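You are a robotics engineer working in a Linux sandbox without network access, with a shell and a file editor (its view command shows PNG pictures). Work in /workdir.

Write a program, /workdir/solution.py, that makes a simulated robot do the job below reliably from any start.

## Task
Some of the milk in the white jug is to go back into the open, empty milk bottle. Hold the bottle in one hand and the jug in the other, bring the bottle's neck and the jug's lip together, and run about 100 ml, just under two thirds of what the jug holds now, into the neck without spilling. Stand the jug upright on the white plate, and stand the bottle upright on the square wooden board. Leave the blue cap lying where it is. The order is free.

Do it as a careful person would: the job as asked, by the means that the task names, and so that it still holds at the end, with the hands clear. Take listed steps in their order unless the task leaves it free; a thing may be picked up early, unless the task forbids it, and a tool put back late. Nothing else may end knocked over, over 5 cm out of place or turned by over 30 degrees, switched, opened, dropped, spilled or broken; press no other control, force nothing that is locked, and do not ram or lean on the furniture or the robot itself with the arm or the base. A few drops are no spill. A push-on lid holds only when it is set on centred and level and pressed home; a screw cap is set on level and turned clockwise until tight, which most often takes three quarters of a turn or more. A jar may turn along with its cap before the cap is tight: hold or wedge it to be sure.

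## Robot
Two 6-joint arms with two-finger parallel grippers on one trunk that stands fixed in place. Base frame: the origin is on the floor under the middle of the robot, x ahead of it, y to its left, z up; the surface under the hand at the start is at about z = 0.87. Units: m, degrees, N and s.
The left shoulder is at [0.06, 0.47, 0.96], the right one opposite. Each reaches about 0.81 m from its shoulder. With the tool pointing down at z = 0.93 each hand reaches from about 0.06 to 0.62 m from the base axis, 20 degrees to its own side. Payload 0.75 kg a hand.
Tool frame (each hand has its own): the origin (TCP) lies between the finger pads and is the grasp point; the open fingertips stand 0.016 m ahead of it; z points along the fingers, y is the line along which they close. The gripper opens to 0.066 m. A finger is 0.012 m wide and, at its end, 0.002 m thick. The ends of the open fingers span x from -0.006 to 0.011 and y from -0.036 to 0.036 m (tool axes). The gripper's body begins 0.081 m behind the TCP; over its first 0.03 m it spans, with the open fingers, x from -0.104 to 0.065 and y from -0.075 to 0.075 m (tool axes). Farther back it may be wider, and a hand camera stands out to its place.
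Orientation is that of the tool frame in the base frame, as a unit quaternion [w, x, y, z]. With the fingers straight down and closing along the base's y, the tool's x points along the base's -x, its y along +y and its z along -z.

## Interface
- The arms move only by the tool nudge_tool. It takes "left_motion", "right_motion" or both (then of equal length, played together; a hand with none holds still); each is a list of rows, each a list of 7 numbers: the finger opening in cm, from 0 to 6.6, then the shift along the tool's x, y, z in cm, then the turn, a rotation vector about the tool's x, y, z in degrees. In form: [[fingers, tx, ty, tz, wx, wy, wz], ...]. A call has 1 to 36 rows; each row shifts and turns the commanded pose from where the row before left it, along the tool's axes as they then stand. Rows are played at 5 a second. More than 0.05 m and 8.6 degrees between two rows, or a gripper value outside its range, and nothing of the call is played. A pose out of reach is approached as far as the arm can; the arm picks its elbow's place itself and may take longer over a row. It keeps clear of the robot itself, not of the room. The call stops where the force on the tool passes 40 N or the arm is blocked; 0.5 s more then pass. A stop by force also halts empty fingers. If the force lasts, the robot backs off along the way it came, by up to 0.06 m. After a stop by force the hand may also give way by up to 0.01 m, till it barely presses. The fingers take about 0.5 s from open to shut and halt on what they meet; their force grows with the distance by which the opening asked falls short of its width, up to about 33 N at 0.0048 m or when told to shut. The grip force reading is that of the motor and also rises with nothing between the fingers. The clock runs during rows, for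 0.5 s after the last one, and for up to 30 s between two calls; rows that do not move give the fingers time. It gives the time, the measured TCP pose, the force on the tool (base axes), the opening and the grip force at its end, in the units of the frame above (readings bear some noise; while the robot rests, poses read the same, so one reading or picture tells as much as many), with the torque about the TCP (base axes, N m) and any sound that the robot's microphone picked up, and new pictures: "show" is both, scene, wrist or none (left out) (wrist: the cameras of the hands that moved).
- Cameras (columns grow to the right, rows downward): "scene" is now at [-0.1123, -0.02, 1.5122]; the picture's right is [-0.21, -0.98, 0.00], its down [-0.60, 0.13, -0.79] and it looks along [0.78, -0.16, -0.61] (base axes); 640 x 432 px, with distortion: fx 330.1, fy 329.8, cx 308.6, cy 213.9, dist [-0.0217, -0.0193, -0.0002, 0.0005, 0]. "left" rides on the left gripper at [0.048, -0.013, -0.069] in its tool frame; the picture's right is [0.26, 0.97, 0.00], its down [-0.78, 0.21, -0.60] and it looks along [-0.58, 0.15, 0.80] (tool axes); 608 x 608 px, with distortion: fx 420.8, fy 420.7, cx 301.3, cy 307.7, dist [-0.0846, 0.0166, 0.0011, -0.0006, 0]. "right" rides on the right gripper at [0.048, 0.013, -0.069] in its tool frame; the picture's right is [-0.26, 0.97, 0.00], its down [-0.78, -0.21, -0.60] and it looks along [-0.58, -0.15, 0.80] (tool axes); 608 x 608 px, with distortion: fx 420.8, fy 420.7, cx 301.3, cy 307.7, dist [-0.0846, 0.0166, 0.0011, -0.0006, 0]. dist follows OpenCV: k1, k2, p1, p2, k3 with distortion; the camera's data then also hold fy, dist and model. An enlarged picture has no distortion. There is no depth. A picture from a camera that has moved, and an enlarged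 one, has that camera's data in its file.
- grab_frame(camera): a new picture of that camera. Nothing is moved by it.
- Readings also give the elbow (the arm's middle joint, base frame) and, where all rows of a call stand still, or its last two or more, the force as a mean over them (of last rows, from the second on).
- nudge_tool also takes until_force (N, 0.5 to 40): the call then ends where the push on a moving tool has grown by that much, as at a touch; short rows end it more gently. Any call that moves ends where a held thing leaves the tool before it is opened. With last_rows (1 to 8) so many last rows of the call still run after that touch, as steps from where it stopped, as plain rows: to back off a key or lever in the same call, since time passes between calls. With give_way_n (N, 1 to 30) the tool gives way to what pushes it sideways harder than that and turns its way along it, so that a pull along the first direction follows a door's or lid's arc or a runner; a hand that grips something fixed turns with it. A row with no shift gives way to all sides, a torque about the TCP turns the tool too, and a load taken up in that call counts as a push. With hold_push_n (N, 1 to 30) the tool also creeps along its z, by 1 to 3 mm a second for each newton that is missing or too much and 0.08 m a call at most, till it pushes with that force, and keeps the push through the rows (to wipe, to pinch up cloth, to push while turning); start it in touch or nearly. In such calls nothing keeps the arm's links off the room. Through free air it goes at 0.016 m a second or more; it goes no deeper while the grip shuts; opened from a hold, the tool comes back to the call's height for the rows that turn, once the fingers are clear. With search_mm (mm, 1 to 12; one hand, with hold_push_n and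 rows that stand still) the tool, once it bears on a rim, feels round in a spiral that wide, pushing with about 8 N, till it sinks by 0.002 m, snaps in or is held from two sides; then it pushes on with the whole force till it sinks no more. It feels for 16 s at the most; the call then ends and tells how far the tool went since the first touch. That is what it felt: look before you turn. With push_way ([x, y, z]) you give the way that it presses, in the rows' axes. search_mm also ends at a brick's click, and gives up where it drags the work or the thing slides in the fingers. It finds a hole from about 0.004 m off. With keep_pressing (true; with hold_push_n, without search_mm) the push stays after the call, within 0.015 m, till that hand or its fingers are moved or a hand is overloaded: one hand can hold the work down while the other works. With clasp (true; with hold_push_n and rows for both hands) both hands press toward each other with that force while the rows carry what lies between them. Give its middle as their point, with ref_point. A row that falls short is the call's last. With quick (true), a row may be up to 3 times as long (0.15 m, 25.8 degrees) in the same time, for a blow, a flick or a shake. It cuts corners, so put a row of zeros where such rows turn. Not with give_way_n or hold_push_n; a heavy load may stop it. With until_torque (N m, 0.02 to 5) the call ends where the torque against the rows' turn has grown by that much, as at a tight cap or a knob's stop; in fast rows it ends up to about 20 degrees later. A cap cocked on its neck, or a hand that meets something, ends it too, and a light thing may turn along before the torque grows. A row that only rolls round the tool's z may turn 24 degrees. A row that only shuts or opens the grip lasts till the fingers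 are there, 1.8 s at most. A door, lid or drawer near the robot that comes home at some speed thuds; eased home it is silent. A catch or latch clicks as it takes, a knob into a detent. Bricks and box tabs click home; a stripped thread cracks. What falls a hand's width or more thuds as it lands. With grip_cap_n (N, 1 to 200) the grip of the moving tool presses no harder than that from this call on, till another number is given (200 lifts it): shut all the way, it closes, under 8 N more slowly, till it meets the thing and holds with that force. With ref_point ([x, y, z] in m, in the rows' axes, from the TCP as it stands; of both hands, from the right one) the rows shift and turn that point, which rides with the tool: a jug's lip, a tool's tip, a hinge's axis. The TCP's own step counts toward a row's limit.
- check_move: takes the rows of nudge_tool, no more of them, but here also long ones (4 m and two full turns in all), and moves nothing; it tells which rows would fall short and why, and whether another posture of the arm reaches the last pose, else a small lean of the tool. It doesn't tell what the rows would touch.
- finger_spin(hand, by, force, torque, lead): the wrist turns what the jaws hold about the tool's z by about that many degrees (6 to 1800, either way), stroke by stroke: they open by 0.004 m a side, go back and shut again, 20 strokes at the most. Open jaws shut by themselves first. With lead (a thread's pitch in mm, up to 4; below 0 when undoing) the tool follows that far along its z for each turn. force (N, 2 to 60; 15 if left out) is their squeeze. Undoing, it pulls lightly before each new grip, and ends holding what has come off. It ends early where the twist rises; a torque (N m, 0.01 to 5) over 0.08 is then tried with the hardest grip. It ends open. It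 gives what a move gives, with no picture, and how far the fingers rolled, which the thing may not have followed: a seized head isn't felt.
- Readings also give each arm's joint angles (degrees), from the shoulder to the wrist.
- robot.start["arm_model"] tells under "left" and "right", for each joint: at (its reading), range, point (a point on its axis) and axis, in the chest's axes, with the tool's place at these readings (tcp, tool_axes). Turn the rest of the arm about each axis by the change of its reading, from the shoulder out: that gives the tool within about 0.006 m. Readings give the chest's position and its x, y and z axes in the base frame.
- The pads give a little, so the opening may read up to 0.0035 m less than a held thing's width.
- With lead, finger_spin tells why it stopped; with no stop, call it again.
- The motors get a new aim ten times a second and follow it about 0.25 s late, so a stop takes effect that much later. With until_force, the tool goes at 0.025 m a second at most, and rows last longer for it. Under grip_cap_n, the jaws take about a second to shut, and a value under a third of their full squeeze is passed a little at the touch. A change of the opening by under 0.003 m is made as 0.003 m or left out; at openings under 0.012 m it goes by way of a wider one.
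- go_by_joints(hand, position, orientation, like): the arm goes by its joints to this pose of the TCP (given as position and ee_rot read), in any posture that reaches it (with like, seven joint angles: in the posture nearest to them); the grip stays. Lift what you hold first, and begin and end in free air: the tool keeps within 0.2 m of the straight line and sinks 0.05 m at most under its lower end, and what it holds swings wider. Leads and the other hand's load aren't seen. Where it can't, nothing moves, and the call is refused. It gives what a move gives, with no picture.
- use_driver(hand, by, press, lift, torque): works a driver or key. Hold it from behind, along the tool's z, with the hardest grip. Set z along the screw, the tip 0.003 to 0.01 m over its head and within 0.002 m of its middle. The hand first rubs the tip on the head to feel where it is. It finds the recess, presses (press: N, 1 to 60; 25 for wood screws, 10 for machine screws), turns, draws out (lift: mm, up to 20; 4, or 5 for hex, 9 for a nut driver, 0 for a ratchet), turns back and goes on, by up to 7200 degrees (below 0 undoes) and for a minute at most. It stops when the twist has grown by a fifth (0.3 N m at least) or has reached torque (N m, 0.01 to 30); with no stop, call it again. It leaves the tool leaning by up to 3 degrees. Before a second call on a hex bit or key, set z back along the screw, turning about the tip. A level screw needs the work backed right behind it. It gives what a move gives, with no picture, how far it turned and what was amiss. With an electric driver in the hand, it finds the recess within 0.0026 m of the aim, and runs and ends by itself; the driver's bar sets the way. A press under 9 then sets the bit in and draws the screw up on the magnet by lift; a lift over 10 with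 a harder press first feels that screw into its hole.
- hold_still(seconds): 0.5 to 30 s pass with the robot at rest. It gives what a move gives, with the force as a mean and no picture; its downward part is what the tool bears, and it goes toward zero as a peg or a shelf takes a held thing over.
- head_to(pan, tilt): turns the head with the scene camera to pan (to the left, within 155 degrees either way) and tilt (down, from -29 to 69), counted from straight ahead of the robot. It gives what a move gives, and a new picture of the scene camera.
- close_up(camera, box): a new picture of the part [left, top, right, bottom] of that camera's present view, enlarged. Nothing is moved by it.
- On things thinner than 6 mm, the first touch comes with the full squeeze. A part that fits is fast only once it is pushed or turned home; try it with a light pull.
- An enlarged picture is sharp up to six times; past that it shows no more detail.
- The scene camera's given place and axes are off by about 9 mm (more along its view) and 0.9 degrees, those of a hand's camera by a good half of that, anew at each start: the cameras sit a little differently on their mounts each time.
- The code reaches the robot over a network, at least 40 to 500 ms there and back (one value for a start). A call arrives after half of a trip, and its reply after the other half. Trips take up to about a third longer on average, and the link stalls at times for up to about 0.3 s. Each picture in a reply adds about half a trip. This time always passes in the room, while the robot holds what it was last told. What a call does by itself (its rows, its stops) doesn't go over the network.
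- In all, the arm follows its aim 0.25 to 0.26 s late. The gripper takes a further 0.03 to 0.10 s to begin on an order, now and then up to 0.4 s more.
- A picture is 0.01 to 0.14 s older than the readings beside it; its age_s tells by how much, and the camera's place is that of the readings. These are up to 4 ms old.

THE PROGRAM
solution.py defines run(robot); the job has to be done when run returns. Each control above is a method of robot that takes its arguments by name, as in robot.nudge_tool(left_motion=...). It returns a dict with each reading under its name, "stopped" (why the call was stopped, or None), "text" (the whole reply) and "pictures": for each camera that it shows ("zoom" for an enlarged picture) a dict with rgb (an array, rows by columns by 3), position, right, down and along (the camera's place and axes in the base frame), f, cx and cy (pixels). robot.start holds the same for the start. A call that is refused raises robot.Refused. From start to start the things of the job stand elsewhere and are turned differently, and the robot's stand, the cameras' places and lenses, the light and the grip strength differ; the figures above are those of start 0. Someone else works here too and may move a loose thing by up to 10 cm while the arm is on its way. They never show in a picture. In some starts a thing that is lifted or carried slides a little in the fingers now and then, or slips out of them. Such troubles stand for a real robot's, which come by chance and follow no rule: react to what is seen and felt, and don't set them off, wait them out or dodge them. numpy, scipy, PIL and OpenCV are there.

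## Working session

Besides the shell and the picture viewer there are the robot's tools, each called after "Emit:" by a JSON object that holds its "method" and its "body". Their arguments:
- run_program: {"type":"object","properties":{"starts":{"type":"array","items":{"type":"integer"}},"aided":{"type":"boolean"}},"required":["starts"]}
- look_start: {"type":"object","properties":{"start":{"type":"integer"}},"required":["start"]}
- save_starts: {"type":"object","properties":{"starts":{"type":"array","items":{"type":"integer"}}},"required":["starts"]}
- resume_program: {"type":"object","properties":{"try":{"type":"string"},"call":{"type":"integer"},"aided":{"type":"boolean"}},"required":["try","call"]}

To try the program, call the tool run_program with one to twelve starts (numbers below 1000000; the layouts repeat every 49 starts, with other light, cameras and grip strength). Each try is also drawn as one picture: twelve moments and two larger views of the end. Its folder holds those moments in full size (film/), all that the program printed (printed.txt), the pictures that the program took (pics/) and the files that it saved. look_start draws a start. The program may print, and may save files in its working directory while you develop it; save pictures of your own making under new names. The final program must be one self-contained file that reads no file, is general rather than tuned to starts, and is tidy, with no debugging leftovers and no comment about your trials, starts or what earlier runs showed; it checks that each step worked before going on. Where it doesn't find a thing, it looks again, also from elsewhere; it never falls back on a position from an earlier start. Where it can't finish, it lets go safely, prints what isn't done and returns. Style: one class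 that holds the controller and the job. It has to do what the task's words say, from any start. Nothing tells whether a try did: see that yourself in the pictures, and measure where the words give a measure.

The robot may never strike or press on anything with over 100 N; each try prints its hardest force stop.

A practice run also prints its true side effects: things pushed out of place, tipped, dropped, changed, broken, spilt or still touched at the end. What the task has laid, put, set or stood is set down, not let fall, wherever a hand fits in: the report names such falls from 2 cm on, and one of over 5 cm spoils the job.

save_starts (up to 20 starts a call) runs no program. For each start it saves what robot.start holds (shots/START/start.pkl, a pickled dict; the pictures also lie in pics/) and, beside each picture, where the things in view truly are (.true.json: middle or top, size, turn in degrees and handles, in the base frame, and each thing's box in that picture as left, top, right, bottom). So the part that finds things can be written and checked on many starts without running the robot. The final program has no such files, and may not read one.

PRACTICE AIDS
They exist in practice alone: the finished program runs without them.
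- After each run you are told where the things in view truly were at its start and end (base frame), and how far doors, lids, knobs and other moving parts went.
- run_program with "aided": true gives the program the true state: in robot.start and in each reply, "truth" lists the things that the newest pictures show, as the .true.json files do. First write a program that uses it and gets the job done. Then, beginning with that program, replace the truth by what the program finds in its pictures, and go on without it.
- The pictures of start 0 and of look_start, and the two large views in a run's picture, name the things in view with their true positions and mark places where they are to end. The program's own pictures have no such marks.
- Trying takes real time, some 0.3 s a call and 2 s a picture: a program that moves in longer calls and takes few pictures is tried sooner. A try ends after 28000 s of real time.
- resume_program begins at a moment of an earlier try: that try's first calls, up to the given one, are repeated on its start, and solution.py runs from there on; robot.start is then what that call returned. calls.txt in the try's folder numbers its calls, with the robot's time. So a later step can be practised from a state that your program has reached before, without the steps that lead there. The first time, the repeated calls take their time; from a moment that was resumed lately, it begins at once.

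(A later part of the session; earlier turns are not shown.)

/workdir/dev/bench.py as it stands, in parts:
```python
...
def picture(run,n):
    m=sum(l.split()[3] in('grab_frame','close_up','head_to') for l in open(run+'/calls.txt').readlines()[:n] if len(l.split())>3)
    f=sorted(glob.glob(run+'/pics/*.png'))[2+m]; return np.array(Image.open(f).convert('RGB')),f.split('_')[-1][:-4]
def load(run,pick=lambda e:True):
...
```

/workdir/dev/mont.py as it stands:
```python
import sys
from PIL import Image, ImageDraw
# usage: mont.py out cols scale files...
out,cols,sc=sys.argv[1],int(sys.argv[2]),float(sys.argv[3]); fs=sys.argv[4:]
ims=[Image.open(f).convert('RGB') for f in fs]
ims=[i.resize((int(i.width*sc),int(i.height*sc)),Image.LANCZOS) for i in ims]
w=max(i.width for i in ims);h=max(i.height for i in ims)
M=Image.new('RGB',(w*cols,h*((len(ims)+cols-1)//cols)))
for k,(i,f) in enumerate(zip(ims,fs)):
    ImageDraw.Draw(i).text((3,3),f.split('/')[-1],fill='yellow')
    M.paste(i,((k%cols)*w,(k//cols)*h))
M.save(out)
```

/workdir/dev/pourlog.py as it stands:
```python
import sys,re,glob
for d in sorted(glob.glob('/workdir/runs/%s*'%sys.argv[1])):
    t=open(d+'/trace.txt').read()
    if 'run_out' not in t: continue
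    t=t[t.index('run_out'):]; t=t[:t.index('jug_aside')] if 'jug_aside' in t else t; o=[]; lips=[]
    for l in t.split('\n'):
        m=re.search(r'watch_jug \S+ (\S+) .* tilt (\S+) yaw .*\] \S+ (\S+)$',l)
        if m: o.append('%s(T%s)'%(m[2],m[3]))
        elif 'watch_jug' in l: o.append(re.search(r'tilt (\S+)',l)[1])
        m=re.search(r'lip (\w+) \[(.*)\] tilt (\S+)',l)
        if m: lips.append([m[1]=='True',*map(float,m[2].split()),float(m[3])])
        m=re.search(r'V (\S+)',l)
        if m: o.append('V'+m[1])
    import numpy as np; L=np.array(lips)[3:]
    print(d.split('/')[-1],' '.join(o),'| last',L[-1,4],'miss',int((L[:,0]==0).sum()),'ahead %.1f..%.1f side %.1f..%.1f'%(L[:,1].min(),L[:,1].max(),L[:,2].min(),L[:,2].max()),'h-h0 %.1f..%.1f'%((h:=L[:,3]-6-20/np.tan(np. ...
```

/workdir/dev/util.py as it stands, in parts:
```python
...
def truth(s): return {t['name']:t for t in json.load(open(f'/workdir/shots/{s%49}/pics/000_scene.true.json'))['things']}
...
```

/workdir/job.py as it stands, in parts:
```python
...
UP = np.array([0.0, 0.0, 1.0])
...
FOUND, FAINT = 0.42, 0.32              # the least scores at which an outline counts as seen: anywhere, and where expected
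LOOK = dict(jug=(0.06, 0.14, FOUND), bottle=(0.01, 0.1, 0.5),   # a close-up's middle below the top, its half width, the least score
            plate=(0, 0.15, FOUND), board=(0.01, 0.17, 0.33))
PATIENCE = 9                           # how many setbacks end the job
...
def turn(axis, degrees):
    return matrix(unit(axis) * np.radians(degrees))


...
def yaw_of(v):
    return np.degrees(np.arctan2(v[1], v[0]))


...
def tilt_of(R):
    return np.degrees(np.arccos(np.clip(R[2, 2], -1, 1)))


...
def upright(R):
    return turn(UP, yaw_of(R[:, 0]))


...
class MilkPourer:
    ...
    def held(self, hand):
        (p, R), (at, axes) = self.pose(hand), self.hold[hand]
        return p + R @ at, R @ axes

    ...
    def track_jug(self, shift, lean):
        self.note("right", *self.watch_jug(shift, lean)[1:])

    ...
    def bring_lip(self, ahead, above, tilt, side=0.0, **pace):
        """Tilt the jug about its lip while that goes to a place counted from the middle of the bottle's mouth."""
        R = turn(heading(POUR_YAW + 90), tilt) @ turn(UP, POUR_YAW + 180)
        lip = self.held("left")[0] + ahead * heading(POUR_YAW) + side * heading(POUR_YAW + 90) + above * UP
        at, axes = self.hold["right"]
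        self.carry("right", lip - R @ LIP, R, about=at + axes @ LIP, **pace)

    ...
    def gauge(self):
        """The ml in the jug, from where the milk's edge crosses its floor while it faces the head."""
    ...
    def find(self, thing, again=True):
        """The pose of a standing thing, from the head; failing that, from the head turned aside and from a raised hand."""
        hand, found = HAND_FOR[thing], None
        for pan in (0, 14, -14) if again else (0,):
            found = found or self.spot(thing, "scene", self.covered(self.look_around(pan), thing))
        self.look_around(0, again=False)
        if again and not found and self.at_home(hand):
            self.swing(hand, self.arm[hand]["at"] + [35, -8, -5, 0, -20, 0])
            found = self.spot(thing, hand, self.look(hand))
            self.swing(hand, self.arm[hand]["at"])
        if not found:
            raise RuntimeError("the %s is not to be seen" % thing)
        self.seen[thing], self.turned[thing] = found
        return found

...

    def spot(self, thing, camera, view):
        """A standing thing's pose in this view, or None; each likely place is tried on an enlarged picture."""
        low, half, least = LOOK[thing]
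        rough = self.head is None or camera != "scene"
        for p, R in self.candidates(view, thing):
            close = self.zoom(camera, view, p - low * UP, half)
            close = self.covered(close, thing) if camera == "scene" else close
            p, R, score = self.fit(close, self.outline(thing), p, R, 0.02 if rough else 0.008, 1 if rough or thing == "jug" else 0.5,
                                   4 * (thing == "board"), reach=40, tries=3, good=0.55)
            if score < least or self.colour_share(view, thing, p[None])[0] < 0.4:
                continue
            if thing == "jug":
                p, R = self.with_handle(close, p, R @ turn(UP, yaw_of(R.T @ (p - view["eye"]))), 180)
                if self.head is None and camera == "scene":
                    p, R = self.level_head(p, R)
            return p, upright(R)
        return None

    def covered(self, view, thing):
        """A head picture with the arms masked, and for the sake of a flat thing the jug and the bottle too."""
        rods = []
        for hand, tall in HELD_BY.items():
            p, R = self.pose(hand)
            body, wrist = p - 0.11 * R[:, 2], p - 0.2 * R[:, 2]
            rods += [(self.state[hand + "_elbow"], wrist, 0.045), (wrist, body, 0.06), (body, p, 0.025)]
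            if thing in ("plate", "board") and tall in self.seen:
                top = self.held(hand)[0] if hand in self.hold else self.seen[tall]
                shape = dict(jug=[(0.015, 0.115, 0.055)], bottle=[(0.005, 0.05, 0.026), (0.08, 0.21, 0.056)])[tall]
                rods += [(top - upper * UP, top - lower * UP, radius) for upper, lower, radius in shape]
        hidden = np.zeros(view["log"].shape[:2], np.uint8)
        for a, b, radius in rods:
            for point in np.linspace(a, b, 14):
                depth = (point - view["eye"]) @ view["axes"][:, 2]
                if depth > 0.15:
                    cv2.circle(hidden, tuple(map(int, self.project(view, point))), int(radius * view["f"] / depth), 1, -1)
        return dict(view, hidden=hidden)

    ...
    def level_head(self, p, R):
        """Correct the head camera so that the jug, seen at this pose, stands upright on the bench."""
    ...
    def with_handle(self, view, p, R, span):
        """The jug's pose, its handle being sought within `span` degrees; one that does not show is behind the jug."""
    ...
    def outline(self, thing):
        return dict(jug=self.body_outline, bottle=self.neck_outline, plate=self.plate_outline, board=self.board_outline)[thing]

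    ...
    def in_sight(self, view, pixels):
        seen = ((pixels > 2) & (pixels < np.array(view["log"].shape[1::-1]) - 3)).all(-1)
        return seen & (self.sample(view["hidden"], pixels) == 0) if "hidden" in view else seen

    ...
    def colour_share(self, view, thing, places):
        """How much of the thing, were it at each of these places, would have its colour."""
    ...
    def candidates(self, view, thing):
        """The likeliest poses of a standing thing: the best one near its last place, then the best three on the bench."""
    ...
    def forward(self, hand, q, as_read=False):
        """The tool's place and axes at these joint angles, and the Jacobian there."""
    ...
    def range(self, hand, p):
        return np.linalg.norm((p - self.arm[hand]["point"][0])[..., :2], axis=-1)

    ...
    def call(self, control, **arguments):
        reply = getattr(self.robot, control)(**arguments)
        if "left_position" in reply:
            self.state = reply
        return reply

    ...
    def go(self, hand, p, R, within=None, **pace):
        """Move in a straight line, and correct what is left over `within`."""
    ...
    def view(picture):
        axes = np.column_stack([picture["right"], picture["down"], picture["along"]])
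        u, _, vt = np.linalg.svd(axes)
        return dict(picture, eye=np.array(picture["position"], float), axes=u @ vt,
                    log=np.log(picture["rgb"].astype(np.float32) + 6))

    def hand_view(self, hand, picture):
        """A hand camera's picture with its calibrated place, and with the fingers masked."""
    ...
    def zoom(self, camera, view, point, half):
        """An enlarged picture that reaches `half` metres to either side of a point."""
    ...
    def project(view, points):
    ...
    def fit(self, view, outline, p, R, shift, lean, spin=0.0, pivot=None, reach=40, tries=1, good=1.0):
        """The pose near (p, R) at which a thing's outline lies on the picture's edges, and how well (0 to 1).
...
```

Emit:
{"method": "run_program", "body": {"starts": [15,16,19,71,72,73,74,75,76,81], "aided": true}}

```text
start 15: the program ran to its end; ended at 213 s after 160 calls; force stops 0; side effects: none; picture: runs/032_start15/film.png
truly, at the start (base frame, m): milk bottle middle [0.393, 0.043, 0.991], turned -8.0 degrees; plastic water jug middle [0.43, -0.276, 0.935], turned 106.0 degrees; side plate middle [0.62, -0.153, 0.88], turned 90.0 degrees; veneered panel middle [0.36, 0.303, 0.879], turned -84.0 degrees; dish cloth middle [0.382, -0.568, 0.871], its own corners [[0.476, -0.667, 0.871], [0.482, -0.479, 0.871], [0.294, -0.472, 0.871], [0.288, -0.66, 0.871]], 100% lying open; sandwich press switch middle [0.529, 0.39, 0.898], turned to -7.0 degrees (shut -7.0, open 7.0); packet of digestives middle [0.569, -0.58, 0.903], turned -100.0 degrees; sandwich press plate middle [0.643, 0.5, 0.963], turned to -0.0 degrees (shut 0.0, open 100.0); sandwich press middle [0.666, 0.5, 0.904], turned -90.0 degrees
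truly, at the end (base frame, m): milk bottle middle [0.356, 0.296, 1.009], turned 13.0 degrees; plastic water jug middle [0.631, -0.166, 0.941], turned -49.0 degrees; side plate middle [0.62, -0.153, 0.88], turned 90.0 degrees; veneered panel middle [0.36, 0.303, 0.879], turned -84.0 degrees; dish cloth middle [0.382, -0.568, 0.871], its own corners [[0.476, -0.667, 0.871], [0.482, -0.479, 0.871], [0.294, -0.472, 0.871], [0.288, -0.66, 0.871]], 100% lying open; sandwich press plate middle [0.643, 0.5, 0.963], turned to -0.0 degrees (shut 0.0, open 100.0); packet of digestives middle [0.569, -0.58, 0.903], turned -100.0 degrees; sandwich press middle [0.666, 0.5, 0.904], turned -90.0 degrees
truly, parts that move: sandwich press switch turns from -7 (shut) to 7 (open) degrees: -7 at the start, -7 to -7 on the way, -7 at the end; sandwich press plate turns from 0 (shut) to 100 (open) degrees: -0 at the start, -0 to -0 on the way, -0 at the end; radio tuning knob turns from 0 (shut) to 270 (open) degrees: 0 at the start, 0 to 0 on the way, 0 at the end; radio volume knob turns from 0 (shut) to 270 (open) degrees: 0 at the start, 0 to 0 on the way, 0 at the end
Poured 99 of 172 ml.
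The bottle stands 10 mm from the middle of the board.
The jug stands 1 mm from the middle of the plate.
The job is done.

start 16: the program ran to its end; ended at 152 s after 142 calls; force stops 0; side effects: none; picture: runs/032_start16/film.png
truly, at the start (base frame, m): milk bottle middle [0.451, -0.027, 0.991], turned -15.0 degrees; plastic water jug middle [0.405, -0.24, 0.935], turned -42.0 degrees; side plate middle [0.684, -0.155, 0.88], turned -1.0 degrees; veneered panel middle [0.381, 0.239, 0.879], turned -95.0 degrees; dish cloth middle [0.382, -0.518, 0.871], its own corners [[0.476, -0.617, 0.871], [0.482, -0.429, 0.871], [0.294, -0.422, 0.871], [0.288, -0.61, 0.871]], 100% lying open; sandwich press switch middle [0.529, 0.44, 0.898], turned to -7.0 degrees (shut -7.0, open 7.0); packet of digestives middle [0.569, -0.53, 0.903], turned -100.0 degrees; sandwich press plate middle [0.643, 0.55, 0.963], turned to -0.0 degrees (shut 0.0, open 100.0); sandwich press middle [0.666, 0.55, 0.904], turned -90.0 degrees
truly, at the end (base frame, m): milk bottle middle [0.39, 0.24, 1.009], turned 1.0 degrees; plastic water jug middle [0.696, -0.169, 0.941], turned -52.0 degrees; side plate middle [0.684, -0.155, 0.88], turned -1.0 degrees; veneered panel middle [0.381, 0.239, 0.879], turned -95.0 degrees; dish cloth middle [0.382, -0.518, 0.871], its own corners [[0.476, -0.617, 0.871], [0.482, -0.429, 0.871], [0.294, -0.422, 0.871], [0.288, -0.61, 0.871]], 100% lying open; sandwich press switch middle [0.529, 0.44, 0.898], turned to -7.0 degrees (shut -7.0, open 7.0); packet of digestives middle [0.569, -0.53, 0.903], turned -100.0 degrees; sandwich press plate middle [0.643, 0.55, 0.963], turned to -0.0 degrees (shut 0.0, open 100.0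); sandwich press middle [0.666, 0.55, 0.904], turned -90.0 degrees
truly, parts that move: sandwich press switch turns from -7 (shut) to 7 (open) degrees: -7 at the start, -7 to -7 on the way, -7 at the end; sandwich press plate turns from 0 (shut) to 100 (open) degrees: -0 at the start, -0 to -0 on the way, -0 at the end; radio volume knob turns from 0 (shut) to 270 (open) degrees: 0 at the start, 0 to 0 on the way, 0 at the end; radio tuning knob turns from 0 (shut) to 270 (open) degrees: 0 at the start, 0 to 0 on the way, 0 at the end; kitchen scale tare button slides from 0 (shut) to 2 (open) mm: -0 at the start, -0 to -0 on the way, -0 at the end
Poured 99 of 173 ml.
The bottle stands 8 mm from the middle of the board.
The jug stands 1 mm from the middle of the plate.
The job is done.

start 19: the program ran to its end; ended at 183 s after 167 calls; force stops 0; side effects: none; picture: runs/032_start19/film.png
truly, at the start (base frame, m): milk bottle middle [0.473, 0.11, 0.991], turned -69.0 degrees; plastic water jug middle [0.379, -0.171, 0.935], turned -13.0 degrees; side plate middle [0.659, -0.131, 0.88], turned -177.0 degrees; veneered panel middle [0.469, 0.34, 0.879], turned 166.0 degrees; dish cloth middle [0.432, -0.518, 0.871], its own corners [[0.526, -0.617, 0.871], [0.532, -0.429, 0.871], [0.344, -0.422, 0.871], [0.338, -0.61, 0.871]], 100% lying open; sandwich press switch middle [0.579, 0.44, 0.898], turned to -7.0 degrees (shut -7.0, open 7.0); packet of digestives middle [0.619, -0.53, 0.903], turned -100.0 degrees; sandwich press plate middle [0.693, 0.55, 0.963], turned to -0.0 degrees (shut 0.0, open 100.0)
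truly, at the end (base frame, m): milk bottle middle [0.474, 0.341, 1.009], turned -66.0 degrees; plastic water jug middle [0.671, -0.146, 0.941], turned -54.0 degrees; side plate middle [0.659, -0.131, 0.88], turned -177.0 degrees; veneered panel middle [0.469, 0.34, 0.879], turned 166.0 degrees; dish cloth middle [0.432, -0.518, 0.871], its own corners [[0.526, -0.617, 0.871], [0.532, -0.429, 0.871], [0.344, -0.422, 0.871], [0.338, -0.61, 0.871]], 100% lying open; packet of digestives middle [0.619, -0.53, 0.903], turned -100.0 degrees; sandwich press plate middle [0.693, 0.55, 0.963], turned to -0.0 degrees (shut 0.0, open 100.0)
truly, parts that move: sandwich press switch turns from -7 (shut) to 7 (open) degrees: -7 at the start, -7 to -7 on the way, -7 at the end; sandwich press plate turns from 0 (shut) to 100 (open) degrees: -0 at the start, -0 to -0 on the way, -0 at the end; kitchen scale tare button slides from 0 (shut) to 2 (open) mm: -0 at the start, -0 to -0 on the way, -0 at the end; radio volume knob turns from 0 (shut) to 270 (open) degrees: 0 at the start, 0 to 0 on the way, 0 at the end; radio tuning knob turns from 0 (shut) to 270 (open) degrees: 0 at the start, 0 to 0 on the way, 0 at the end
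   ! STOP 42 stopped in row 4 (left hand): the held thing left the tool; the commanded pose is now the measured one
Trouble: the left hand was stopped: stopped in row 4 (left hand): the held thing left the tool; the commanded pose is now the measured one
Poured 99 of 172 ml.
The bottle stands 4 mm from the middle of the board.
The jug stands 2 mm from the middle of the plate.
The job is done.

start 71: the program ran to its end; ended at 155 s after 154 calls; force stops 0; side effects: none; picture: runs/032_start71/film.png
truly, at the start (base frame, m): milk bottle middle [0.383, -0.074, 0.991], turned -9.0 degrees; plastic water jug middle [0.428, -0.271, 0.935], turned -71.0 degrees; side plate middle [0.62, -0.194, 0.88], turned 90.0 degrees; veneered panel middle [0.416, 0.273, 0.879], turned -17.0 degrees; dish cloth middle [0.382, -0.668, 0.871], its own corners [[0.476, -0.767, 0.871], [0.482, -0.579, 0.871], [0.294, -0.572, 0.871], [0.288, -0.76, 0.871]], 100% lying open; sandwich press switch middle [0.529, 0.29, 0.898], turned to -7.0 degrees (shut -7.0, open 7.0); sandwich press plate middle [0.643, 0.4, 0.963], turned to -0.0 degrees (shut 0.0, open 100.0); lid middle [0.32, -0.17, 0.877], turned 90.0 degrees; packet of digestives middle [0.569, -0.68, 0.903], turned -100.0 degrees; sandwich press middle [0.666, 0.4, 0.904], turned -90.0 degrees
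truly, at the end (base frame, m): milk bottle middle [0.383, -0.074, 0.991], turned -9.0 degrees; plastic water jug middle [0.438, -0.254, 0.935], turned -32.0 degrees; side plate middle [0.62, -0.194, 0.88], turned 90.0 degrees; veneered panel middle [0.416, 0.273, 0.879], turned -17.0 degrees; dish cloth middle [0.382, -0.668, 0.871], its own corners [[0.476, -0.767, 0.871], [0.482, -0.579, 0.871], [0.294, -0.572, 0.871], [0.288, -0.76, 0.871]], 100% lying open; sandwich press switch middle [0.529, 0.29, 0.898], turned to -7.0 degrees (shut -7.0, open 7.0); sandwich press plate middle [0.643, 0.4, 0.963], turned to -0.0 degrees (shut 0.0, open 100.0); lid middle [0.32, -0.17, 0.877], turned 90.0 degrees; packet of digestives middle [0.569, -0.68, 0.903], turned -100.0 degrees; sandwich press middle [0.666, 0.4, 0.904], turned -90.0 degrees
truly, parts that move: sandwich press switch turns from -7 (shut) to 7 (open) degrees: -7 at the start, -7 to -7 on the way, -7 at the end; sandwich press plate turns from 0 (shut) to 100 (open) degrees: -0 at the start, -0 to -0 on the way, -0 at the end; kitchen scale tare button slides from 0 (shut) to 2 (open) mm: -0 at the start, -0 to -0 on the way, -0 at the end
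For now, the bottle is not to be seen
Trouble: the bottle is not to be seen
Trouble: the bottle is not to be seen
Trouble: the bottle is not to be seen
Not done: pour the milk; stand the bottle on the board; stand the jug on the plate

start 72: the program ran to its end; ended at 178 s after 162 calls; force stops 0; side effects: none; picture: runs/032_start72/film.png
truly, at the start (base frame, m): milk bottle middle [0.343, -0.035, 0.991], turned 12.0 degrees; plastic water jug middle [0.401, -0.294, 0.935], turned 174.0 degrees; side plate middle [0.62, -0.199, 0.88], turned 90.0 degrees; veneered panel middle [0.364, 0.21, 0.879], turned 125.0 degrees; dish cloth middle [0.382, -0.668, 0.871], its own corners [[0.476, -0.767, 0.871], [0.482, -0.579, 0.871], [0.294, -0.572, 0.871], [0.288, -0.76, 0.871]], 100% lying open; sandwich press switch middle [0.529, 0.29, 0.898], turned to -7.0 degrees (shut -7.0, open 7.0); sandwich press plate middle [0.643, 0.4, 0.963], turned to -0.0 degrees (shut 0.0, open 100.0); lid middle [0.32, -0.17, 0.877], turned 90.0 degrees; packet of digestives middle [0.569, -0.68, 0.903], turned -100.0 degrees; sandwich press middle [0.666, 0.4, 0.904], turned -90.0 degrees
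truly, at the end (base frame, m): milk bottle middle [0.366, 0.207, 1.009], turned 32.0 degrees; plastic water jug middle [0.629, -0.209, 0.941], turned -52.0 degrees; side plate middle [0.62, -0.199, 0.88], turned 90.0 degrees; veneered panel middle [0.364, 0.21, 0.879], turned 125.0 degrees; dish cloth middle [0.382, -0.668, 0.871], its own corners [[0.476, -0.767, 0.871], [0.482, -0.579, 0.871], [0.294, -0.572, 0.871], [0.288, -0.76, 0.871]], 100% lying open; sandwich press plate middle [0.643, 0.4, 0.963], turned to -0.0 degrees (shut 0.0, open 100.0); lid middle [0.32, -0.17, 0.877], turned 90.0 degrees; packet of digestives middle [0.569, -0.68, 0.903], turned -100.0 degrees; sandwich press middle [0.666, 0.4, 0.904], turned -90.0 degrees
truly, parts that move: sandwich press switch turns from -7 (shut) to 7 (open) degrees: -7 at the start, -7 to -7 on the way, -7 at the end; sandwich press plate turns from 0 (shut) to 100 (open) degrees: -0 at the start, -0 to -0 on the way, -0 at the end; kitchen scale tare button slides from 0 (shut) to 2 (open) mm: -0 at the start, -0 to -0 on the way, -0 at the end; radio volume knob turns from 0 (shut) to 270 (open) degrees: 0 at the start, 0 to 0 on the way, 0 at the end
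Poured 99 of 173 ml.
The bottle stands 4 mm from the middle of the board.
The jug stands 4 mm from the middle of the plate.
The job is done.

start 73: the program ran to its end; ended at 162 s after 139 calls; force stops 0; side effects: none; picture: runs/032_start73/film.png
truly, at the start (base frame, m): milk bottle middle [0.442, 0.028, 0.991], turned 96.0 degrees; plastic water jug middle [0.338, -0.187, 0.935], turned 16.0 degrees; side plate middle [0.568, -0.199, 0.88], turned -31.0 degrees; veneered panel middle [0.354, 0.223, 0.879], turned -102.0 degrees; dish cloth middle [0.382, -0.568, 0.871], its own corners [[0.476, -0.667, 0.871], [0.482, -0.479, 0.871], [0.294, -0.472, 0.871], [0.288, -0.66, 0.871]], 100% lying open; sandwich press switch middle [0.529, 0.39, 0.898], turned to -7.0 degrees (shut -7.0, open 7.0); packet of digestives middle [0.569, -0.58, 0.903], turned -100.0 degrees; sandwich press plate middle [0.643, 0.5, 0.963], turned to -0.0 degrees (shut 0.0, open 100.0); sandwich press middle [0.666, 0.5, 0.904], turned -90.0 degrees
truly, at the end (base frame, m): milk bottle middle [0.357, 0.219, 1.009], turned 105.0 degrees; plastic water jug middle [0.578, -0.211, 0.941], turned -51.0 degrees; side plate middle [0.568, -0.199, 0.88], turned -31.0 degrees; veneered panel middle [0.354, 0.223, 0.879], turned -102.0 degrees; dish cloth middle [0.382, -0.568, 0.871], its own corners [[0.476, -0.667, 0.871], [0.482, -0.479, 0.871], [0.294, -0.472, 0.871], [0.288, -0.66, 0.871]], 100% lying open; sandwich press switch middle [0.529, 0.39, 0.898], turned to -7.0 degrees (shut -7.0, open 7.0); sandwich press plate middle [0.643, 0.5, 0.963], turned to -0.0 degrees (shut 0.0, open 100.0); packet of digestives middle [0.569, -0.58, 0.903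], turned -100.0 degrees; sandwich press middle [0.666, 0.5, 0.904], turned -90.0 degrees
truly, parts that move: sandwich press switch turns from -7 (shut) to 7 (open) degrees: -7 at the start, -7 to -7 on the way, -7 at the end; sandwich press plate turns from 0 (shut) to 100 (open) degrees: -0 at the start, -0 to -0 on the way, -0 at the end; kitchen scale tare button slides from 0 (shut) to 2 (open) mm: -0 at the start, -0 to -0 on the way, -0 at the end; radio volume knob turns from 0 (shut) to 270 (open) degrees: 0 at the start, 0 to 0 on the way, 0 at the end; radio tuning knob turns from 0 (shut) to 270 (open) degrees: 0 at the start, 0 to 0 on the way, 0 at the end
Poured 99 of 173 ml.
The bottle stands 5 mm from the middle of the board.
The jug stands 2 mm from the middle of the plate.
The job is done.

start 74: the program ran to its end; ended at 165 s after 144 calls; force stops 0; side effects: none; picture: runs/032_start74/film.png
truly, at the start (base frame, m): milk bottle middle [0.429, -0.074, 0.991], turned 151.0 degrees; plastic water jug middle [0.353, -0.27, 0.935], turned -8.0 degrees; side plate middle [0.621, -0.212, 0.88], turned -87.0 degrees; veneered panel middle [0.478, 0.153, 0.879], turned 91.0 degrees; dish cloth middle [0.382, -0.518, 0.871], its own corners [[0.476, -0.617, 0.871], [0.482, -0.429, 0.871], [0.294, -0.422, 0.871], [0.288, -0.61, 0.871]], 100% lying open; sandwich press switch middle [0.529, 0.44, 0.898], turned to -7.0 degrees (shut -7.0, open 7.0); packet of digestives middle [0.569, -0.53, 0.903], turned -100.0 degrees; sandwich press plate middle [0.643, 0.55, 0.963], turned to -0.0 degrees (shut 0.0, open 100.0); sandwich press middle [0.666, 0.55, 0.904], turned -90.0 degrees
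truly, at the end (base frame, m): milk bottle middle [0.484, 0.147, 1.009], turned 170.0 degrees; plastic water jug middle [0.628, -0.228, 0.941], turned -62.0 degrees; side plate middle [0.621, -0.212, 0.88], turned -87.0 degrees; veneered panel middle [0.478, 0.153, 0.879], turned 91.0 degrees; dish cloth middle [0.382, -0.518, 0.871], its own corners [[0.476, -0.617, 0.871], [0.482, -0.429, 0.871], [0.294, -0.422, 0.871], [0.288, -0.61, 0.871]], 100% lying open; sandwich press switch middle [0.529, 0.44, 0.898], turned to -7.0 degrees (shut -7.0, open 7.0); packet of digestives middle [0.569, -0.53, 0.903], turned -100.0 degrees; sandwich press plate middle [0.643, 0.55, 0.963], turned to -0.0 degrees (shut 0.0, open 100.0)
truly, parts that move: sandwich press switch turns from -7 (shut) to 7 (open) degrees: -7 at the start, -7 to -7 on the way, -7 at the end; sandwich press plate turns from 0 (shut) to 100 (open) degrees: -0 at the start, -0 to -0 on the way, -0 at the end; radio volume knob turns from 0 (shut) to 270 (open) degrees: 0 at the start, 0 to 0 on the way, 0 at the end; radio tuning knob turns from 0 (shut) to 270 (open) degrees: 0 at the start, 0 to 0 on the way, 0 at the end; kitchen scale tare button slides from 0 (shut) to 2 (open) mm: -0 at the start, -0 to -0 on the way, -0 at the end
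Poured 103 of 172 ml.
The bottle stands 7 mm from the middle of the board.
The jug stands 0 mm from the middle of the plate.
The job is done.

start 75: the program ran to its end; ended at 186 s after 158 calls; force stops 0; side effects: none; picture: runs/032_start75/film.png
truly, at the start (base frame, m): milk bottle middle [0.49, 0.085, 0.991], turned -94.0 degrees; plastic water jug middle [0.444, -0.206, 0.935], turned 142.0 degrees; side plate middle [0.662, -0.102, 0.88], turned 4.0 degrees; veneered panel middle [0.545, 0.259, 0.879], turned 177.0 degrees; dish cloth middle [0.432, -0.518, 0.871], its own corners [[0.526, -0.617, 0.871], [0.532, -0.429, 0.871], [0.344, -0.422, 0.871], [0.338, -0.61, 0.871]], 100% lying open; sandwich press switch middle [0.579, 0.44, 0.898], turned to -7.0 degrees (shut -7.0, open 7.0); packet of digestives middle [0.619, -0.53, 0.903], turned -100.0 degrees; sandwich press plate middle [0.693, 0.55, 0.963], turned to -0.0 degrees (shut 0.0, open 100.0)
truly, at the end (base frame, m): milk bottle middle [0.549, 0.258, 1.009], turned -79.0 degrees; plastic water jug middle [0.674, -0.112, 0.941], turned -46.0 degrees; side plate middle [0.662, -0.102, 0.88], turned 3.0 degrees; veneered panel middle [0.545, 0.259, 0.879], turned 177.0 degrees; dish cloth middle [0.432, -0.518, 0.871], its own corners [[0.526, -0.617, 0.871], [0.532, -0.429, 0.871], [0.344, -0.422, 0.871], [0.338, -0.61, 0.871]], 100% lying open; sandwich press switch middle [0.579, 0.44, 0.898], turned to -7.0 degrees (shut -7.0, open 7.0); packet of digestives middle [0.619, -0.53, 0.903], turned -100.0 degrees
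truly, parts that move: sandwich press switch turns from -7 (shut) to 7 (open) degrees: -7 at the start, -7 to -7 on the way, -7 at the end; sandwich press plate turns from 0 (shut) to 100 (open) degrees: -0 at the start, -0 to -0 on the way, -0 at the end; radio volume knob turns from 0 (shut) to 270 (open) degrees: 0 at the start, 0 to 0 on the way, 0 at the end; kitchen scale tare button slides from 0 (shut) to 2 (open) mm: -0 at the start, -0 to -0 on the way, -0 at the end; radio tuning knob turns from 0 (shut) to 270 (open) degrees: 0 at the start, 0 to 0 on the way, 0 at the end
Poured 102 of 174 ml.
The bottle stands 4 mm from the middle of the board.
The jug stands 3 mm from the middle of the plate.
The job is done.

start 76: the program ran to its end; ended at 188 s after 165 calls; force stops 0; side effects: none; picture: runs/032_start76/film.png
truly, at the start (base frame, m): milk bottle middle [0.542, -0.062, 0.991], turned -155.0 degrees; plastic water jug middle [0.367, -0.213, 0.935], turned 11.0 degrees; side plate middle [0.641, -0.276, 0.88], turned -10.0 degrees; veneered panel middle [0.448, 0.135, 0.879], turned -90.0 degrees; dish cloth middle [0.382, -0.568, 0.871], its own corners [[0.476, -0.667, 0.871], [0.482, -0.479, 0.871], [0.294, -0.472, 0.871], [0.288, -0.66, 0.871]], 100% lying open; sandwich press switch middle [0.529, 0.39, 0.898], turned to -7.0 degrees (shut -7.0, open 7.0); packet of digestives middle [0.569, -0.58, 0.903], turned -100.0 degrees; sandwich press plate middle [0.643, 0.5, 0.963], turned to -0.0 degrees (shut 0.0, open 100.0); sandwich press middle [0.666, 0.5, 0.904], turned -90.0 degrees
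truly, at the end (base frame, m): milk bottle middle [0.447, 0.136, 1.009], turned -156.0 degrees; plastic water jug middle [0.651, -0.291, 0.941], turned -61.0 degrees; side plate middle [0.641, -0.276, 0.88], turned -10.0 degrees; veneered panel middle [0.448, 0.135, 0.879], turned -90.0 degrees; dish cloth middle [0.382, -0.568, 0.871], its own corners [[0.476, -0.667, 0.871], [0.482, -0.479, 0.871], [0.294, -0.472, 0.871], [0.288, -0.66, 0.871]], 100% lying open; sandwich press switch middle [0.529, 0.39, 0.898], turned to -7.0 degrees (shut -7.0, open 7.0); packet of digestives middle [0.569, -0.58, 0.903], turned -100.0 degrees; sandwich press plate middle [0.643, 0.5, 0.963], turned to -0.0 degrees (shut 0.0, open 100.0); sandwich press middle [0.666, 0.5, 0.904], turned -90.0 degrees
truly, parts that move: sandwich press switch turns from -7 (shut) to 7 (open) degrees: -7 at the start, -7 to -7 on the way, -7 at the end; sandwich press plate turns from 0 (shut) to 100 (open) degrees: -0 at the start, -0 to -0 on the way, -0 at the end; kitchen scale tare button slides from 0 (shut) to 2 (open) mm: -0 at the start, -0 to -0 on the way, -0 at the end; radio volume knob turns from 0 (shut) to 270 (open) degrees: 0 at the start, 0 to 0 on the way, 0 at the end; radio tuning knob turns from 0 (shut) to 270 (open) degrees: 0 at the start, 0 to 0 on the way, 0 at the end
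Poured 104 of 173 ml.
The bottle stands 5 mm from the middle of the board.
The jug stands 2 mm from the middle of the plate.
The job is done.

start 81: the program ran to its end; ended at 162 s after 142 calls; force stops 0; side effects: none; picture: runs/032_start81/film.png
truly, at the start (base frame, m): milk bottle middle [0.521, 0.035, 0.991], turned 108.0 degrees; plastic water jug middle [0.395, -0.258, 0.935], turned -27.0 degrees; side plate middle [0.607, -0.196, 0.88], turned -82.0 degrees; veneered panel middle [0.359, 0.229, 0.879], turned 120.0 degrees; dish cloth middle [0.382, -0.568, 0.871], its own corners [[0.476, -0.667, 0.871], [0.482, -0.479, 0.871], [0.294, -0.472, 0.871], [0.288, -0.66, 0.871]], 100% lying open; sandwich press switch middle [0.529, 0.39, 0.898], turned to -7.0 degrees (shut -7.0, open 7.0); packet of digestives middle [0.569, -0.58, 0.903], turned -100.0 degrees; sandwich press plate middle [0.643, 0.5, 0.963], turned to -0.0 degrees (shut 0.0, open 100.0); sandwich press middle [0.666, 0.5, 0.904], turned -90.0 degrees
truly, at the end (base frame, m): milk bottle middle [0.353, 0.221, 1.009], turned 112.0 degrees; plastic water jug middle [0.616, -0.209, 0.941], turned -53.0 degrees; side plate middle [0.607, -0.196, 0.88], turned -82.0 degrees; veneered panel middle [0.359, 0.229, 0.879], turned 120.0 degrees; dish cloth middle [0.382, -0.568, 0.871], its own corners [[0.476, -0.667, 0.871], [0.482, -0.479, 0.871], [0.294, -0.472, 0.871], [0.288, -0.66, 0.871]], 100% lying open; sandwich press switch middle [0.529, 0.39, 0.898], turned to -7.0 degrees (shut -7.0, open 7.0); sandwich press plate middle [0.643, 0.5, 0.963], turned to -0.0 degrees (shut 0.0, open 100.0); packet of digestives middle [0.569, -0.58, 0.903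], turned -100.0 degrees; sandwich press middle [0.666, 0.5, 0.904], turned -90.0 degrees
truly, parts that move: sandwich press switch turns from -7 (shut) to 7 (open) degrees: -7 at the start, -7 to -7 on the way, -7 at the end; sandwich press plate turns from 0 (shut) to 100 (open) degrees: -0 at the start, -0 to -0 on the way, -0 at the end; radio volume knob turns from 0 (shut) to 270 (open) degrees: 0 at the start, 0 to 0 on the way, 0 at the end; kitchen scale tare button slides from 0 (shut) to 2 (open) mm: -0 at the start, -0 to -0 on the way, -0 at the end; radio tuning knob turns from 0 (shut) to 270 (open) degrees: 0 at the start, 0 to 0 on the way, 0 at the end
Poured 98 of 174 ml.
The bottle stands 14 mm from the middle of the board.
The jug stands 1 mm from the middle of the plate.
The job is done.
```

```bash
cd /workdir; python dev/pourlog.py 032 | sed -E 's/\(T[0-9]+\)//g'; sed -n 5,22p runs/032_start71/trace.txt | cut -c1-140; python dev/mont.py dev/v.png 2 0.9 runs/032_start71/f002_*.jpg runs/032_start71/f003_*.jpg runs/032_start71/f011_*.jpg $(ls runs/032_start71/pics/*left.png | sed -n 2p)
```

```text
032_start15 67.9 71.1 74.2 74.9 76.8 77.7 78.4 80.4 53.8 V73.1 53.4 V73.6 | last 80.6 miss 4 ahead 0.4..2.4 side -0.8..1.0 h-h0 -0.5..1.5
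032_start16 68.0 71.2 75.0 78.5 53.7 V73.8 53.0 V73.5 | last 80.4 miss 0 ahead 0.6..2.4 side -0.7..0.7 h-h0 0.0..1.5
032_start19 67.8 70.9 74.5 78.8 53.4 V72.8 53.1 V73.0 | last 80.4 miss 0 ahead 0.9..2.5 side -0.8..0.8 h-h0 -0.1..1.0
032_start72 68.0 71.0 74.6 74.6 78.4 79.5 53.9 V73.5 53.3 V73.5 | last 80.4 miss 2 ahead -0.0..2.9 side -1.2..0.9 h-h0 -0.3..2.3
032_start73 67.7 70.8 74.6 78.4 78.4 54.2 V73.6 53.3 V73.4 | last 80.5 miss 1 ahead 0.5..1.9 side -0.6..0.8 h-h0 -0.5..1.8
032_start74 67.6 71.1 74.5 78.6 54.2 V69.2 53.3 V68.7 | last 80.6 miss 0 ahead 0.8..2.4 side -0.6..1.2 h-h0 -0.3..1.0
032_start75 66.8 71.5 74.7 77.7 78.6 54.1 V72.5 53.1 V71.3 | last 80.5 miss 1 ahead -0.0..2.8 side -0.9..0.8 h-h0 -0.8..1.7
032_start76 68.0 71.0 74.9 78.6 54.7 V68.3 52.8 V68.1 | last 80.6 miss 0 ahead 0.5..3.2 side -1.5..0.9 h-h0 -1.0..1.0
032_start81 68.2 70.8 74.3 78.2 54.5 V76.7 53.7 V75.3 | last 80.2 miss 0 ahead 0.3..3.0 side -2.0..0.9 h-h0 -0.7..1.5
  2   0.0 find bottle
  4   0.0   fit2 spot neck 0.46 [ 0.4014 -0.0945  1.108 ] d [ 1.4  1.5 -2. ] tilt 0.1 yaw 170 T [0.383, -0.074, 0.991] -9.0 0
  5   0.0   fit3 spot neck 0.10 [ 0.3678 -0.0808  1.1084] d [-0.2 -0.8 -1.6] tilt 0.0 yaw 172 T [0.383, -0.074, 0.991] -9.0 0
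  6   0.0   fit4 spot neck 0.25 [ 0.4209 -0.1257  1.1182] d [4.9 6.3 8.2] tilt 0.0 yaw 167 T [0.383, -0.074, 0.991] -9.0 0
  8   3.6   fit5 spot neck 0.46 [ 0.4054 -0.0895  1.1076] d [ 1.4 -1.5 -2.4] tilt 0.2 yaw 168 T [0.383, -0.074, 0.991] -9.0 0
  9   3.6   fit6 spot neck 0.20 [0.4005 0.5397 1.112 ] d [ 0.5 -0.3  2. ] tilt 0.1 yaw -133 T [0.383, -0.074, 0.991] -9.0 0
 10   3.6   fit7 spot neck 0.23 [0.3932 0.4271 1.1062] d [-6.8 -4.9 -3.8] tilt 0.2 yaw -140 T [0.383, -0.074, 0.991] -9.0 0
 12   6.1   fit8 spot neck 0.48 [ 0.396  -0.098   1.1081] d [ 0.  -2.  -1.9] tilt 0.1 yaw 174 T [0.383, -0.074, 0.991] -9.0 0
 13   6.1   fit9 spot neck 0.10 [ 0.3616 -0.0862  1.1087] d [-2.4 -2.2 -1.3] tilt 0.1 yaw 175 T [0.383, -0.074, 0.991] -9.0 0
 14   6.1   fit10 spot neck 0.34 [ 0.44   -0.1662  1.1143] d [-8.   1.8  4.3] tilt 0.3 yaw 167 T [0.383, -0.074, 0.991] -9.0 0
 16  11.7     mv l 13 [0.2875 0.31   1.2407] [ 36 -28  86  -1  89   0] w 0.0661 F [2.2, 0.4, -6.0]
 18  11.7   fit11 spot neck 0.12 [0.3462 0.0592 1.1111] d [10.2 -0.8  1.1] tilt 0.1 yaw 113 T [0.383, -0.074, 0.991] -9.0 0
 19  11.7   fit12 spot neck 0.11 [0.3531 0.0377 1.109 ] d [ 1.1 -2.3 -1. ] tilt 0.2 yaw 114 T [0.383, -0.074, 0.991] -9.0 0
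 20  11.7   fit13 spot neck 0.16 [0.2997 0.1599 1.1155] d [-0.3  3.9  5.5] tilt 0.8 yaw 114 T [0.383, -0.074, 0.991] -9.0 0
 21  16.1     mv l 13 [0.3031 0.4706 1.1583] [  0 -19  90   0 109   0] w 0.0661 F [0.8, -1.3, 4.7]
 21  16.1   EXC find the bottle is not to be seen
 21  16.1 find plate
 23  16.1   fit14 spot plate 0.50 [ 0.6366 -0.2153  0.8901] d [-3.4 -3.3  0.1] tilt 0.3 yaw 165 T [0.62, -0.194, 0.88] 90.0 0
```

View /workdir/dev/v.png

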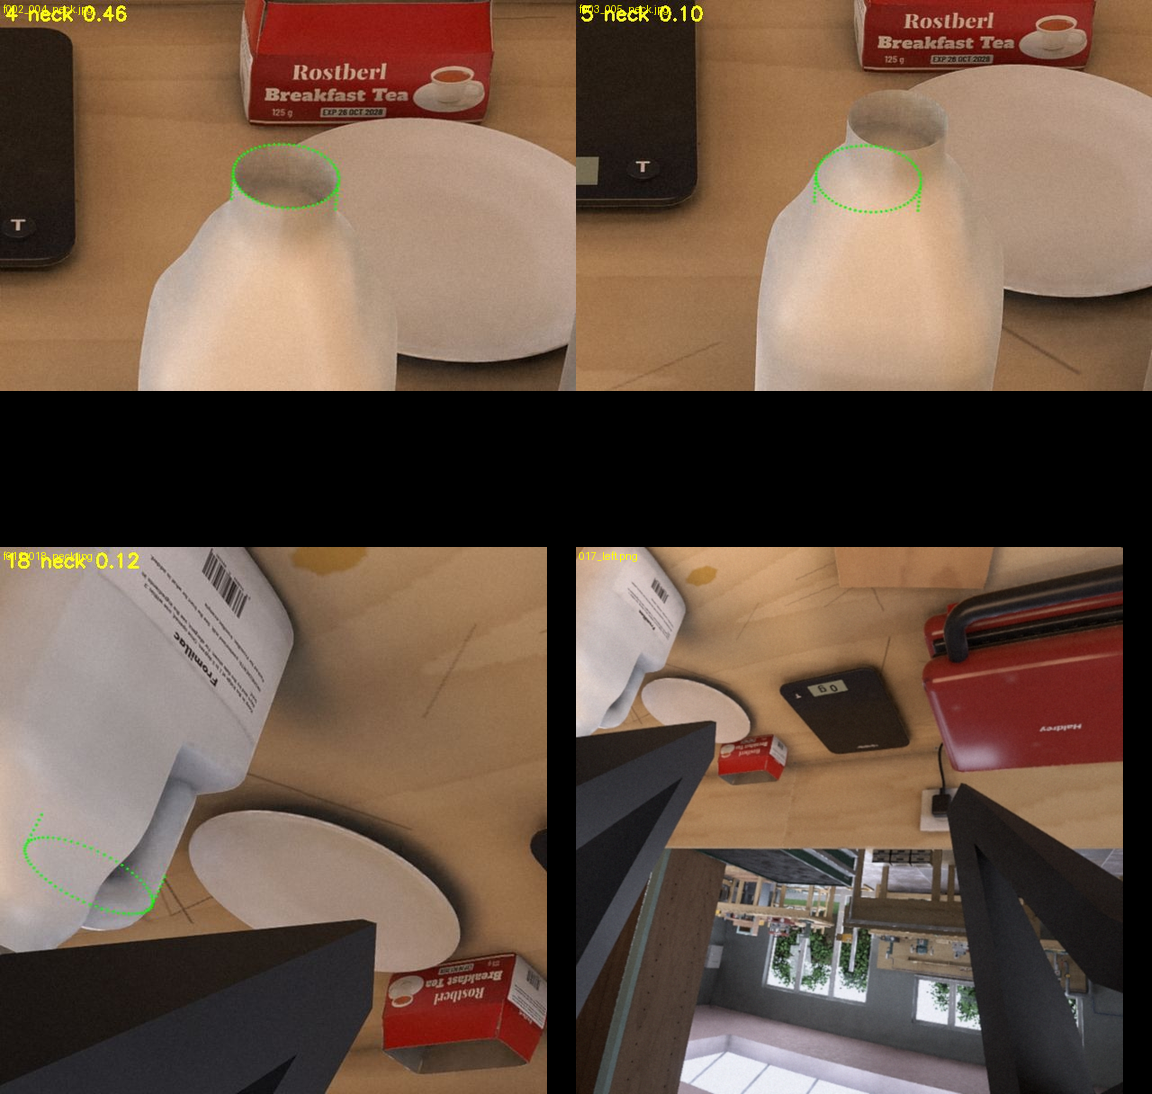

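```bash
cd /workdir; python - <<'E'
s=open('job.py').read()
def rep(a,b):
    global s
    assert s.count(a)==1,(s.count(a),a)
    s=s.replace(a,b)
a=s.index('    def spot(self'); b=s.index('    def covered(')
s=s[:a]+'''    def spot(self, thing, camera, view):
        """A standing thing's pose in this view, or None; each likely place is tried on an enlarged picture."""
        low, half, least = LOOK[thing]
        rough, best = self.head is None or camera != "scene", (least, None, None, None)
        for p, R in self.candidates(view, thing):
            close = self.zoom(camera, view, p - low * UP, half)
            close = self.covered(close, thing) if camera == "scene" else close
            p, R, score = self.fit(close, self.outline(thing), p, R, 0.02 if rough else 0.008, 1 if rough or thing == "jug" else 0.5,
                                   4 * (thing == "board"), reach=40, tries=3, good=0.55)
            score *= min(self.colour_share(view, thing, p[None])[0] / (0.8 if thing == "bottle" else 0.5), 1)
            best = max(best, (score, p, R, close), key=lambda entry: entry[0])
            if score > least + 0.09:
                break
        _, p, R, close = best
        if p is None:
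            return None
        if thing == "jug":
            p, R = self.with_handle(close, p, R @ turn(UP, yaw_of(R.T @ (p - view["eye"]))), 180)
            if self.head is None and camera == "scene":
                p, R = self.level_head(p, R)
        return p, upright(R)

'''+s[b:]
rep("LOOK = dict(jug=(0.06, 0.14, FOUND), bottle=(0.01, 0.1, 0.5),","LOOK = dict(jug=(0.06, 0.14, 0.36), bottle=(0.01, 0.1, 0.35),")
rep("plate=(0, 0.15, FOUND), board=(0.01, 0.17, 0.33))","plate=(0, 0.15, 0.38), board=(0.01, 0.17, 0.3))")
rep("[35, -8, -5, 0, -20, 0]","[30, -5, -20, 0, 25, -35]")
open('job.py','w').write(s)
E
cat > /tmp/a.py <<'E'
import sys; sys.path.insert(0,'/workdir/dev')
from bench import *
from util import truth
log=pickle.load(open('/workdir/runs/027_start9/log.pkl','rb')); st=log[0]
class Rb: start=st
c=MilkPourer(Rb)
for h,names in (('left',('milk bottle','veneered panel')),('right',('plastic water jug','side plate'))):
  for d in ([30,-5,-20,0,25,-35],[30,-5,-25,0,10,-40],[40,-5,-25,0,10,-25],[45,-10,-30,0,15,-20],[45,-10,-30,0,25,-20]):
    p,R,_=c.forward(h,c.arm[h]['at']+d); c.pose=lambda hand:(p,R); v=c.hand_view(h,st['pictures'][h]); o=[]
    for n in names:
        P=np.array([np.r_[truth(s)[n]['centre'][:2],{'m':1.11,'v':.888,'p':1.0,'s':.89}[n[0]]] for s in range(49)]); o.append(c.in_sight(v,c.project(v,P)).mean())
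    print(h,d,p,R[:,2].round(2),np.round(o,2))
E
python /tmp/a.py
```

```text
left [30, -5, -20, 0, 25, -35] [0.1881 0.3964 1.2643] [-0.01  0.   -1.  ] [1.   0.92]
left [30, -5, -25, 0, 10, -40] [0.231  0.3716 1.2941] [ 0.29 -0.17 -0.94] [1.   0.94]
left [40, -5, -25, 0, 10, -25] [0.2113 0.3434 1.2941] [ 0.26 -0.22 -0.94] [1.   0.94]
left [45, -10, -30, 0, 15, -20] [0.1633 0.3672 1.3247] [ 0.29 -0.29 -0.91] [1.   0.94]
left [45, -10, -30, 0, 25, -20] [0.1401 0.3904 1.313 ] [ 0.18 -0.18 -0.97] [1. 1.]
right [30, -5, -20, 0, 25, -35] [ 0.1882 -0.396   1.2644] [-0.01 -0.   -1.  ] [0.92 0.59]
right [30, -5, -25, 0, 10, -40] [ 0.2311 -0.3712  1.2941] [ 0.29  0.17 -0.94] [1. 1.]
right [40, -5, -25, 0, 10, -25] [ 0.2114 -0.343   1.2941] [ 0.26  0.21 -0.94] [1. 1.]
right [45, -10, -30, 0, 15, -20] [ 0.1634 -0.3668  1.3247] [ 0.29  0.29 -0.91] [1. 1.]
right [45, -10, -30, 0, 25, -20] [ 0.1402 -0.39    1.3131] [ 0.18  0.18 -0.97] [1.   0.53]
```

```bash
cd /workdir; sed -i 's/\[30, -5, -20, 0, 25, -35\]/[40, -5, -25, 0, 10, -25]/' job.py; cat > solution.py <<'E'
import sys; sys.path.insert(0,'/workdir/dev')
from run import *
class X(D):
    def run_out(s,first,last):
        print('full',s.full,first,last)
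        s.bring_lip(-0.03,0.04,60,side=0.07,step=0.008,angle=2)
        for k,t in enumerate(np.r_[np.linspace(first-2,last,8),last]):
            s.bring_lip(-0.03,0.04,t,side=0.07,angle=0.5)
            if k%2: s.track_jug(0.004,1)
        s.call('hold_still',seconds=3); s.track_jug(0.004,1); print('tilt',tilt_of(s.held('right')[1]))
        s.bring_lip(-0.03,0.04,60,side=0.07,angle=2)
        g=s.gauge(); print('left',g,'poured',s.full-g); raise SystemExit
def run(robot):
    try: go(robot,cls=X)
    except SystemExit: pass
E
```

```text
(no output)
```

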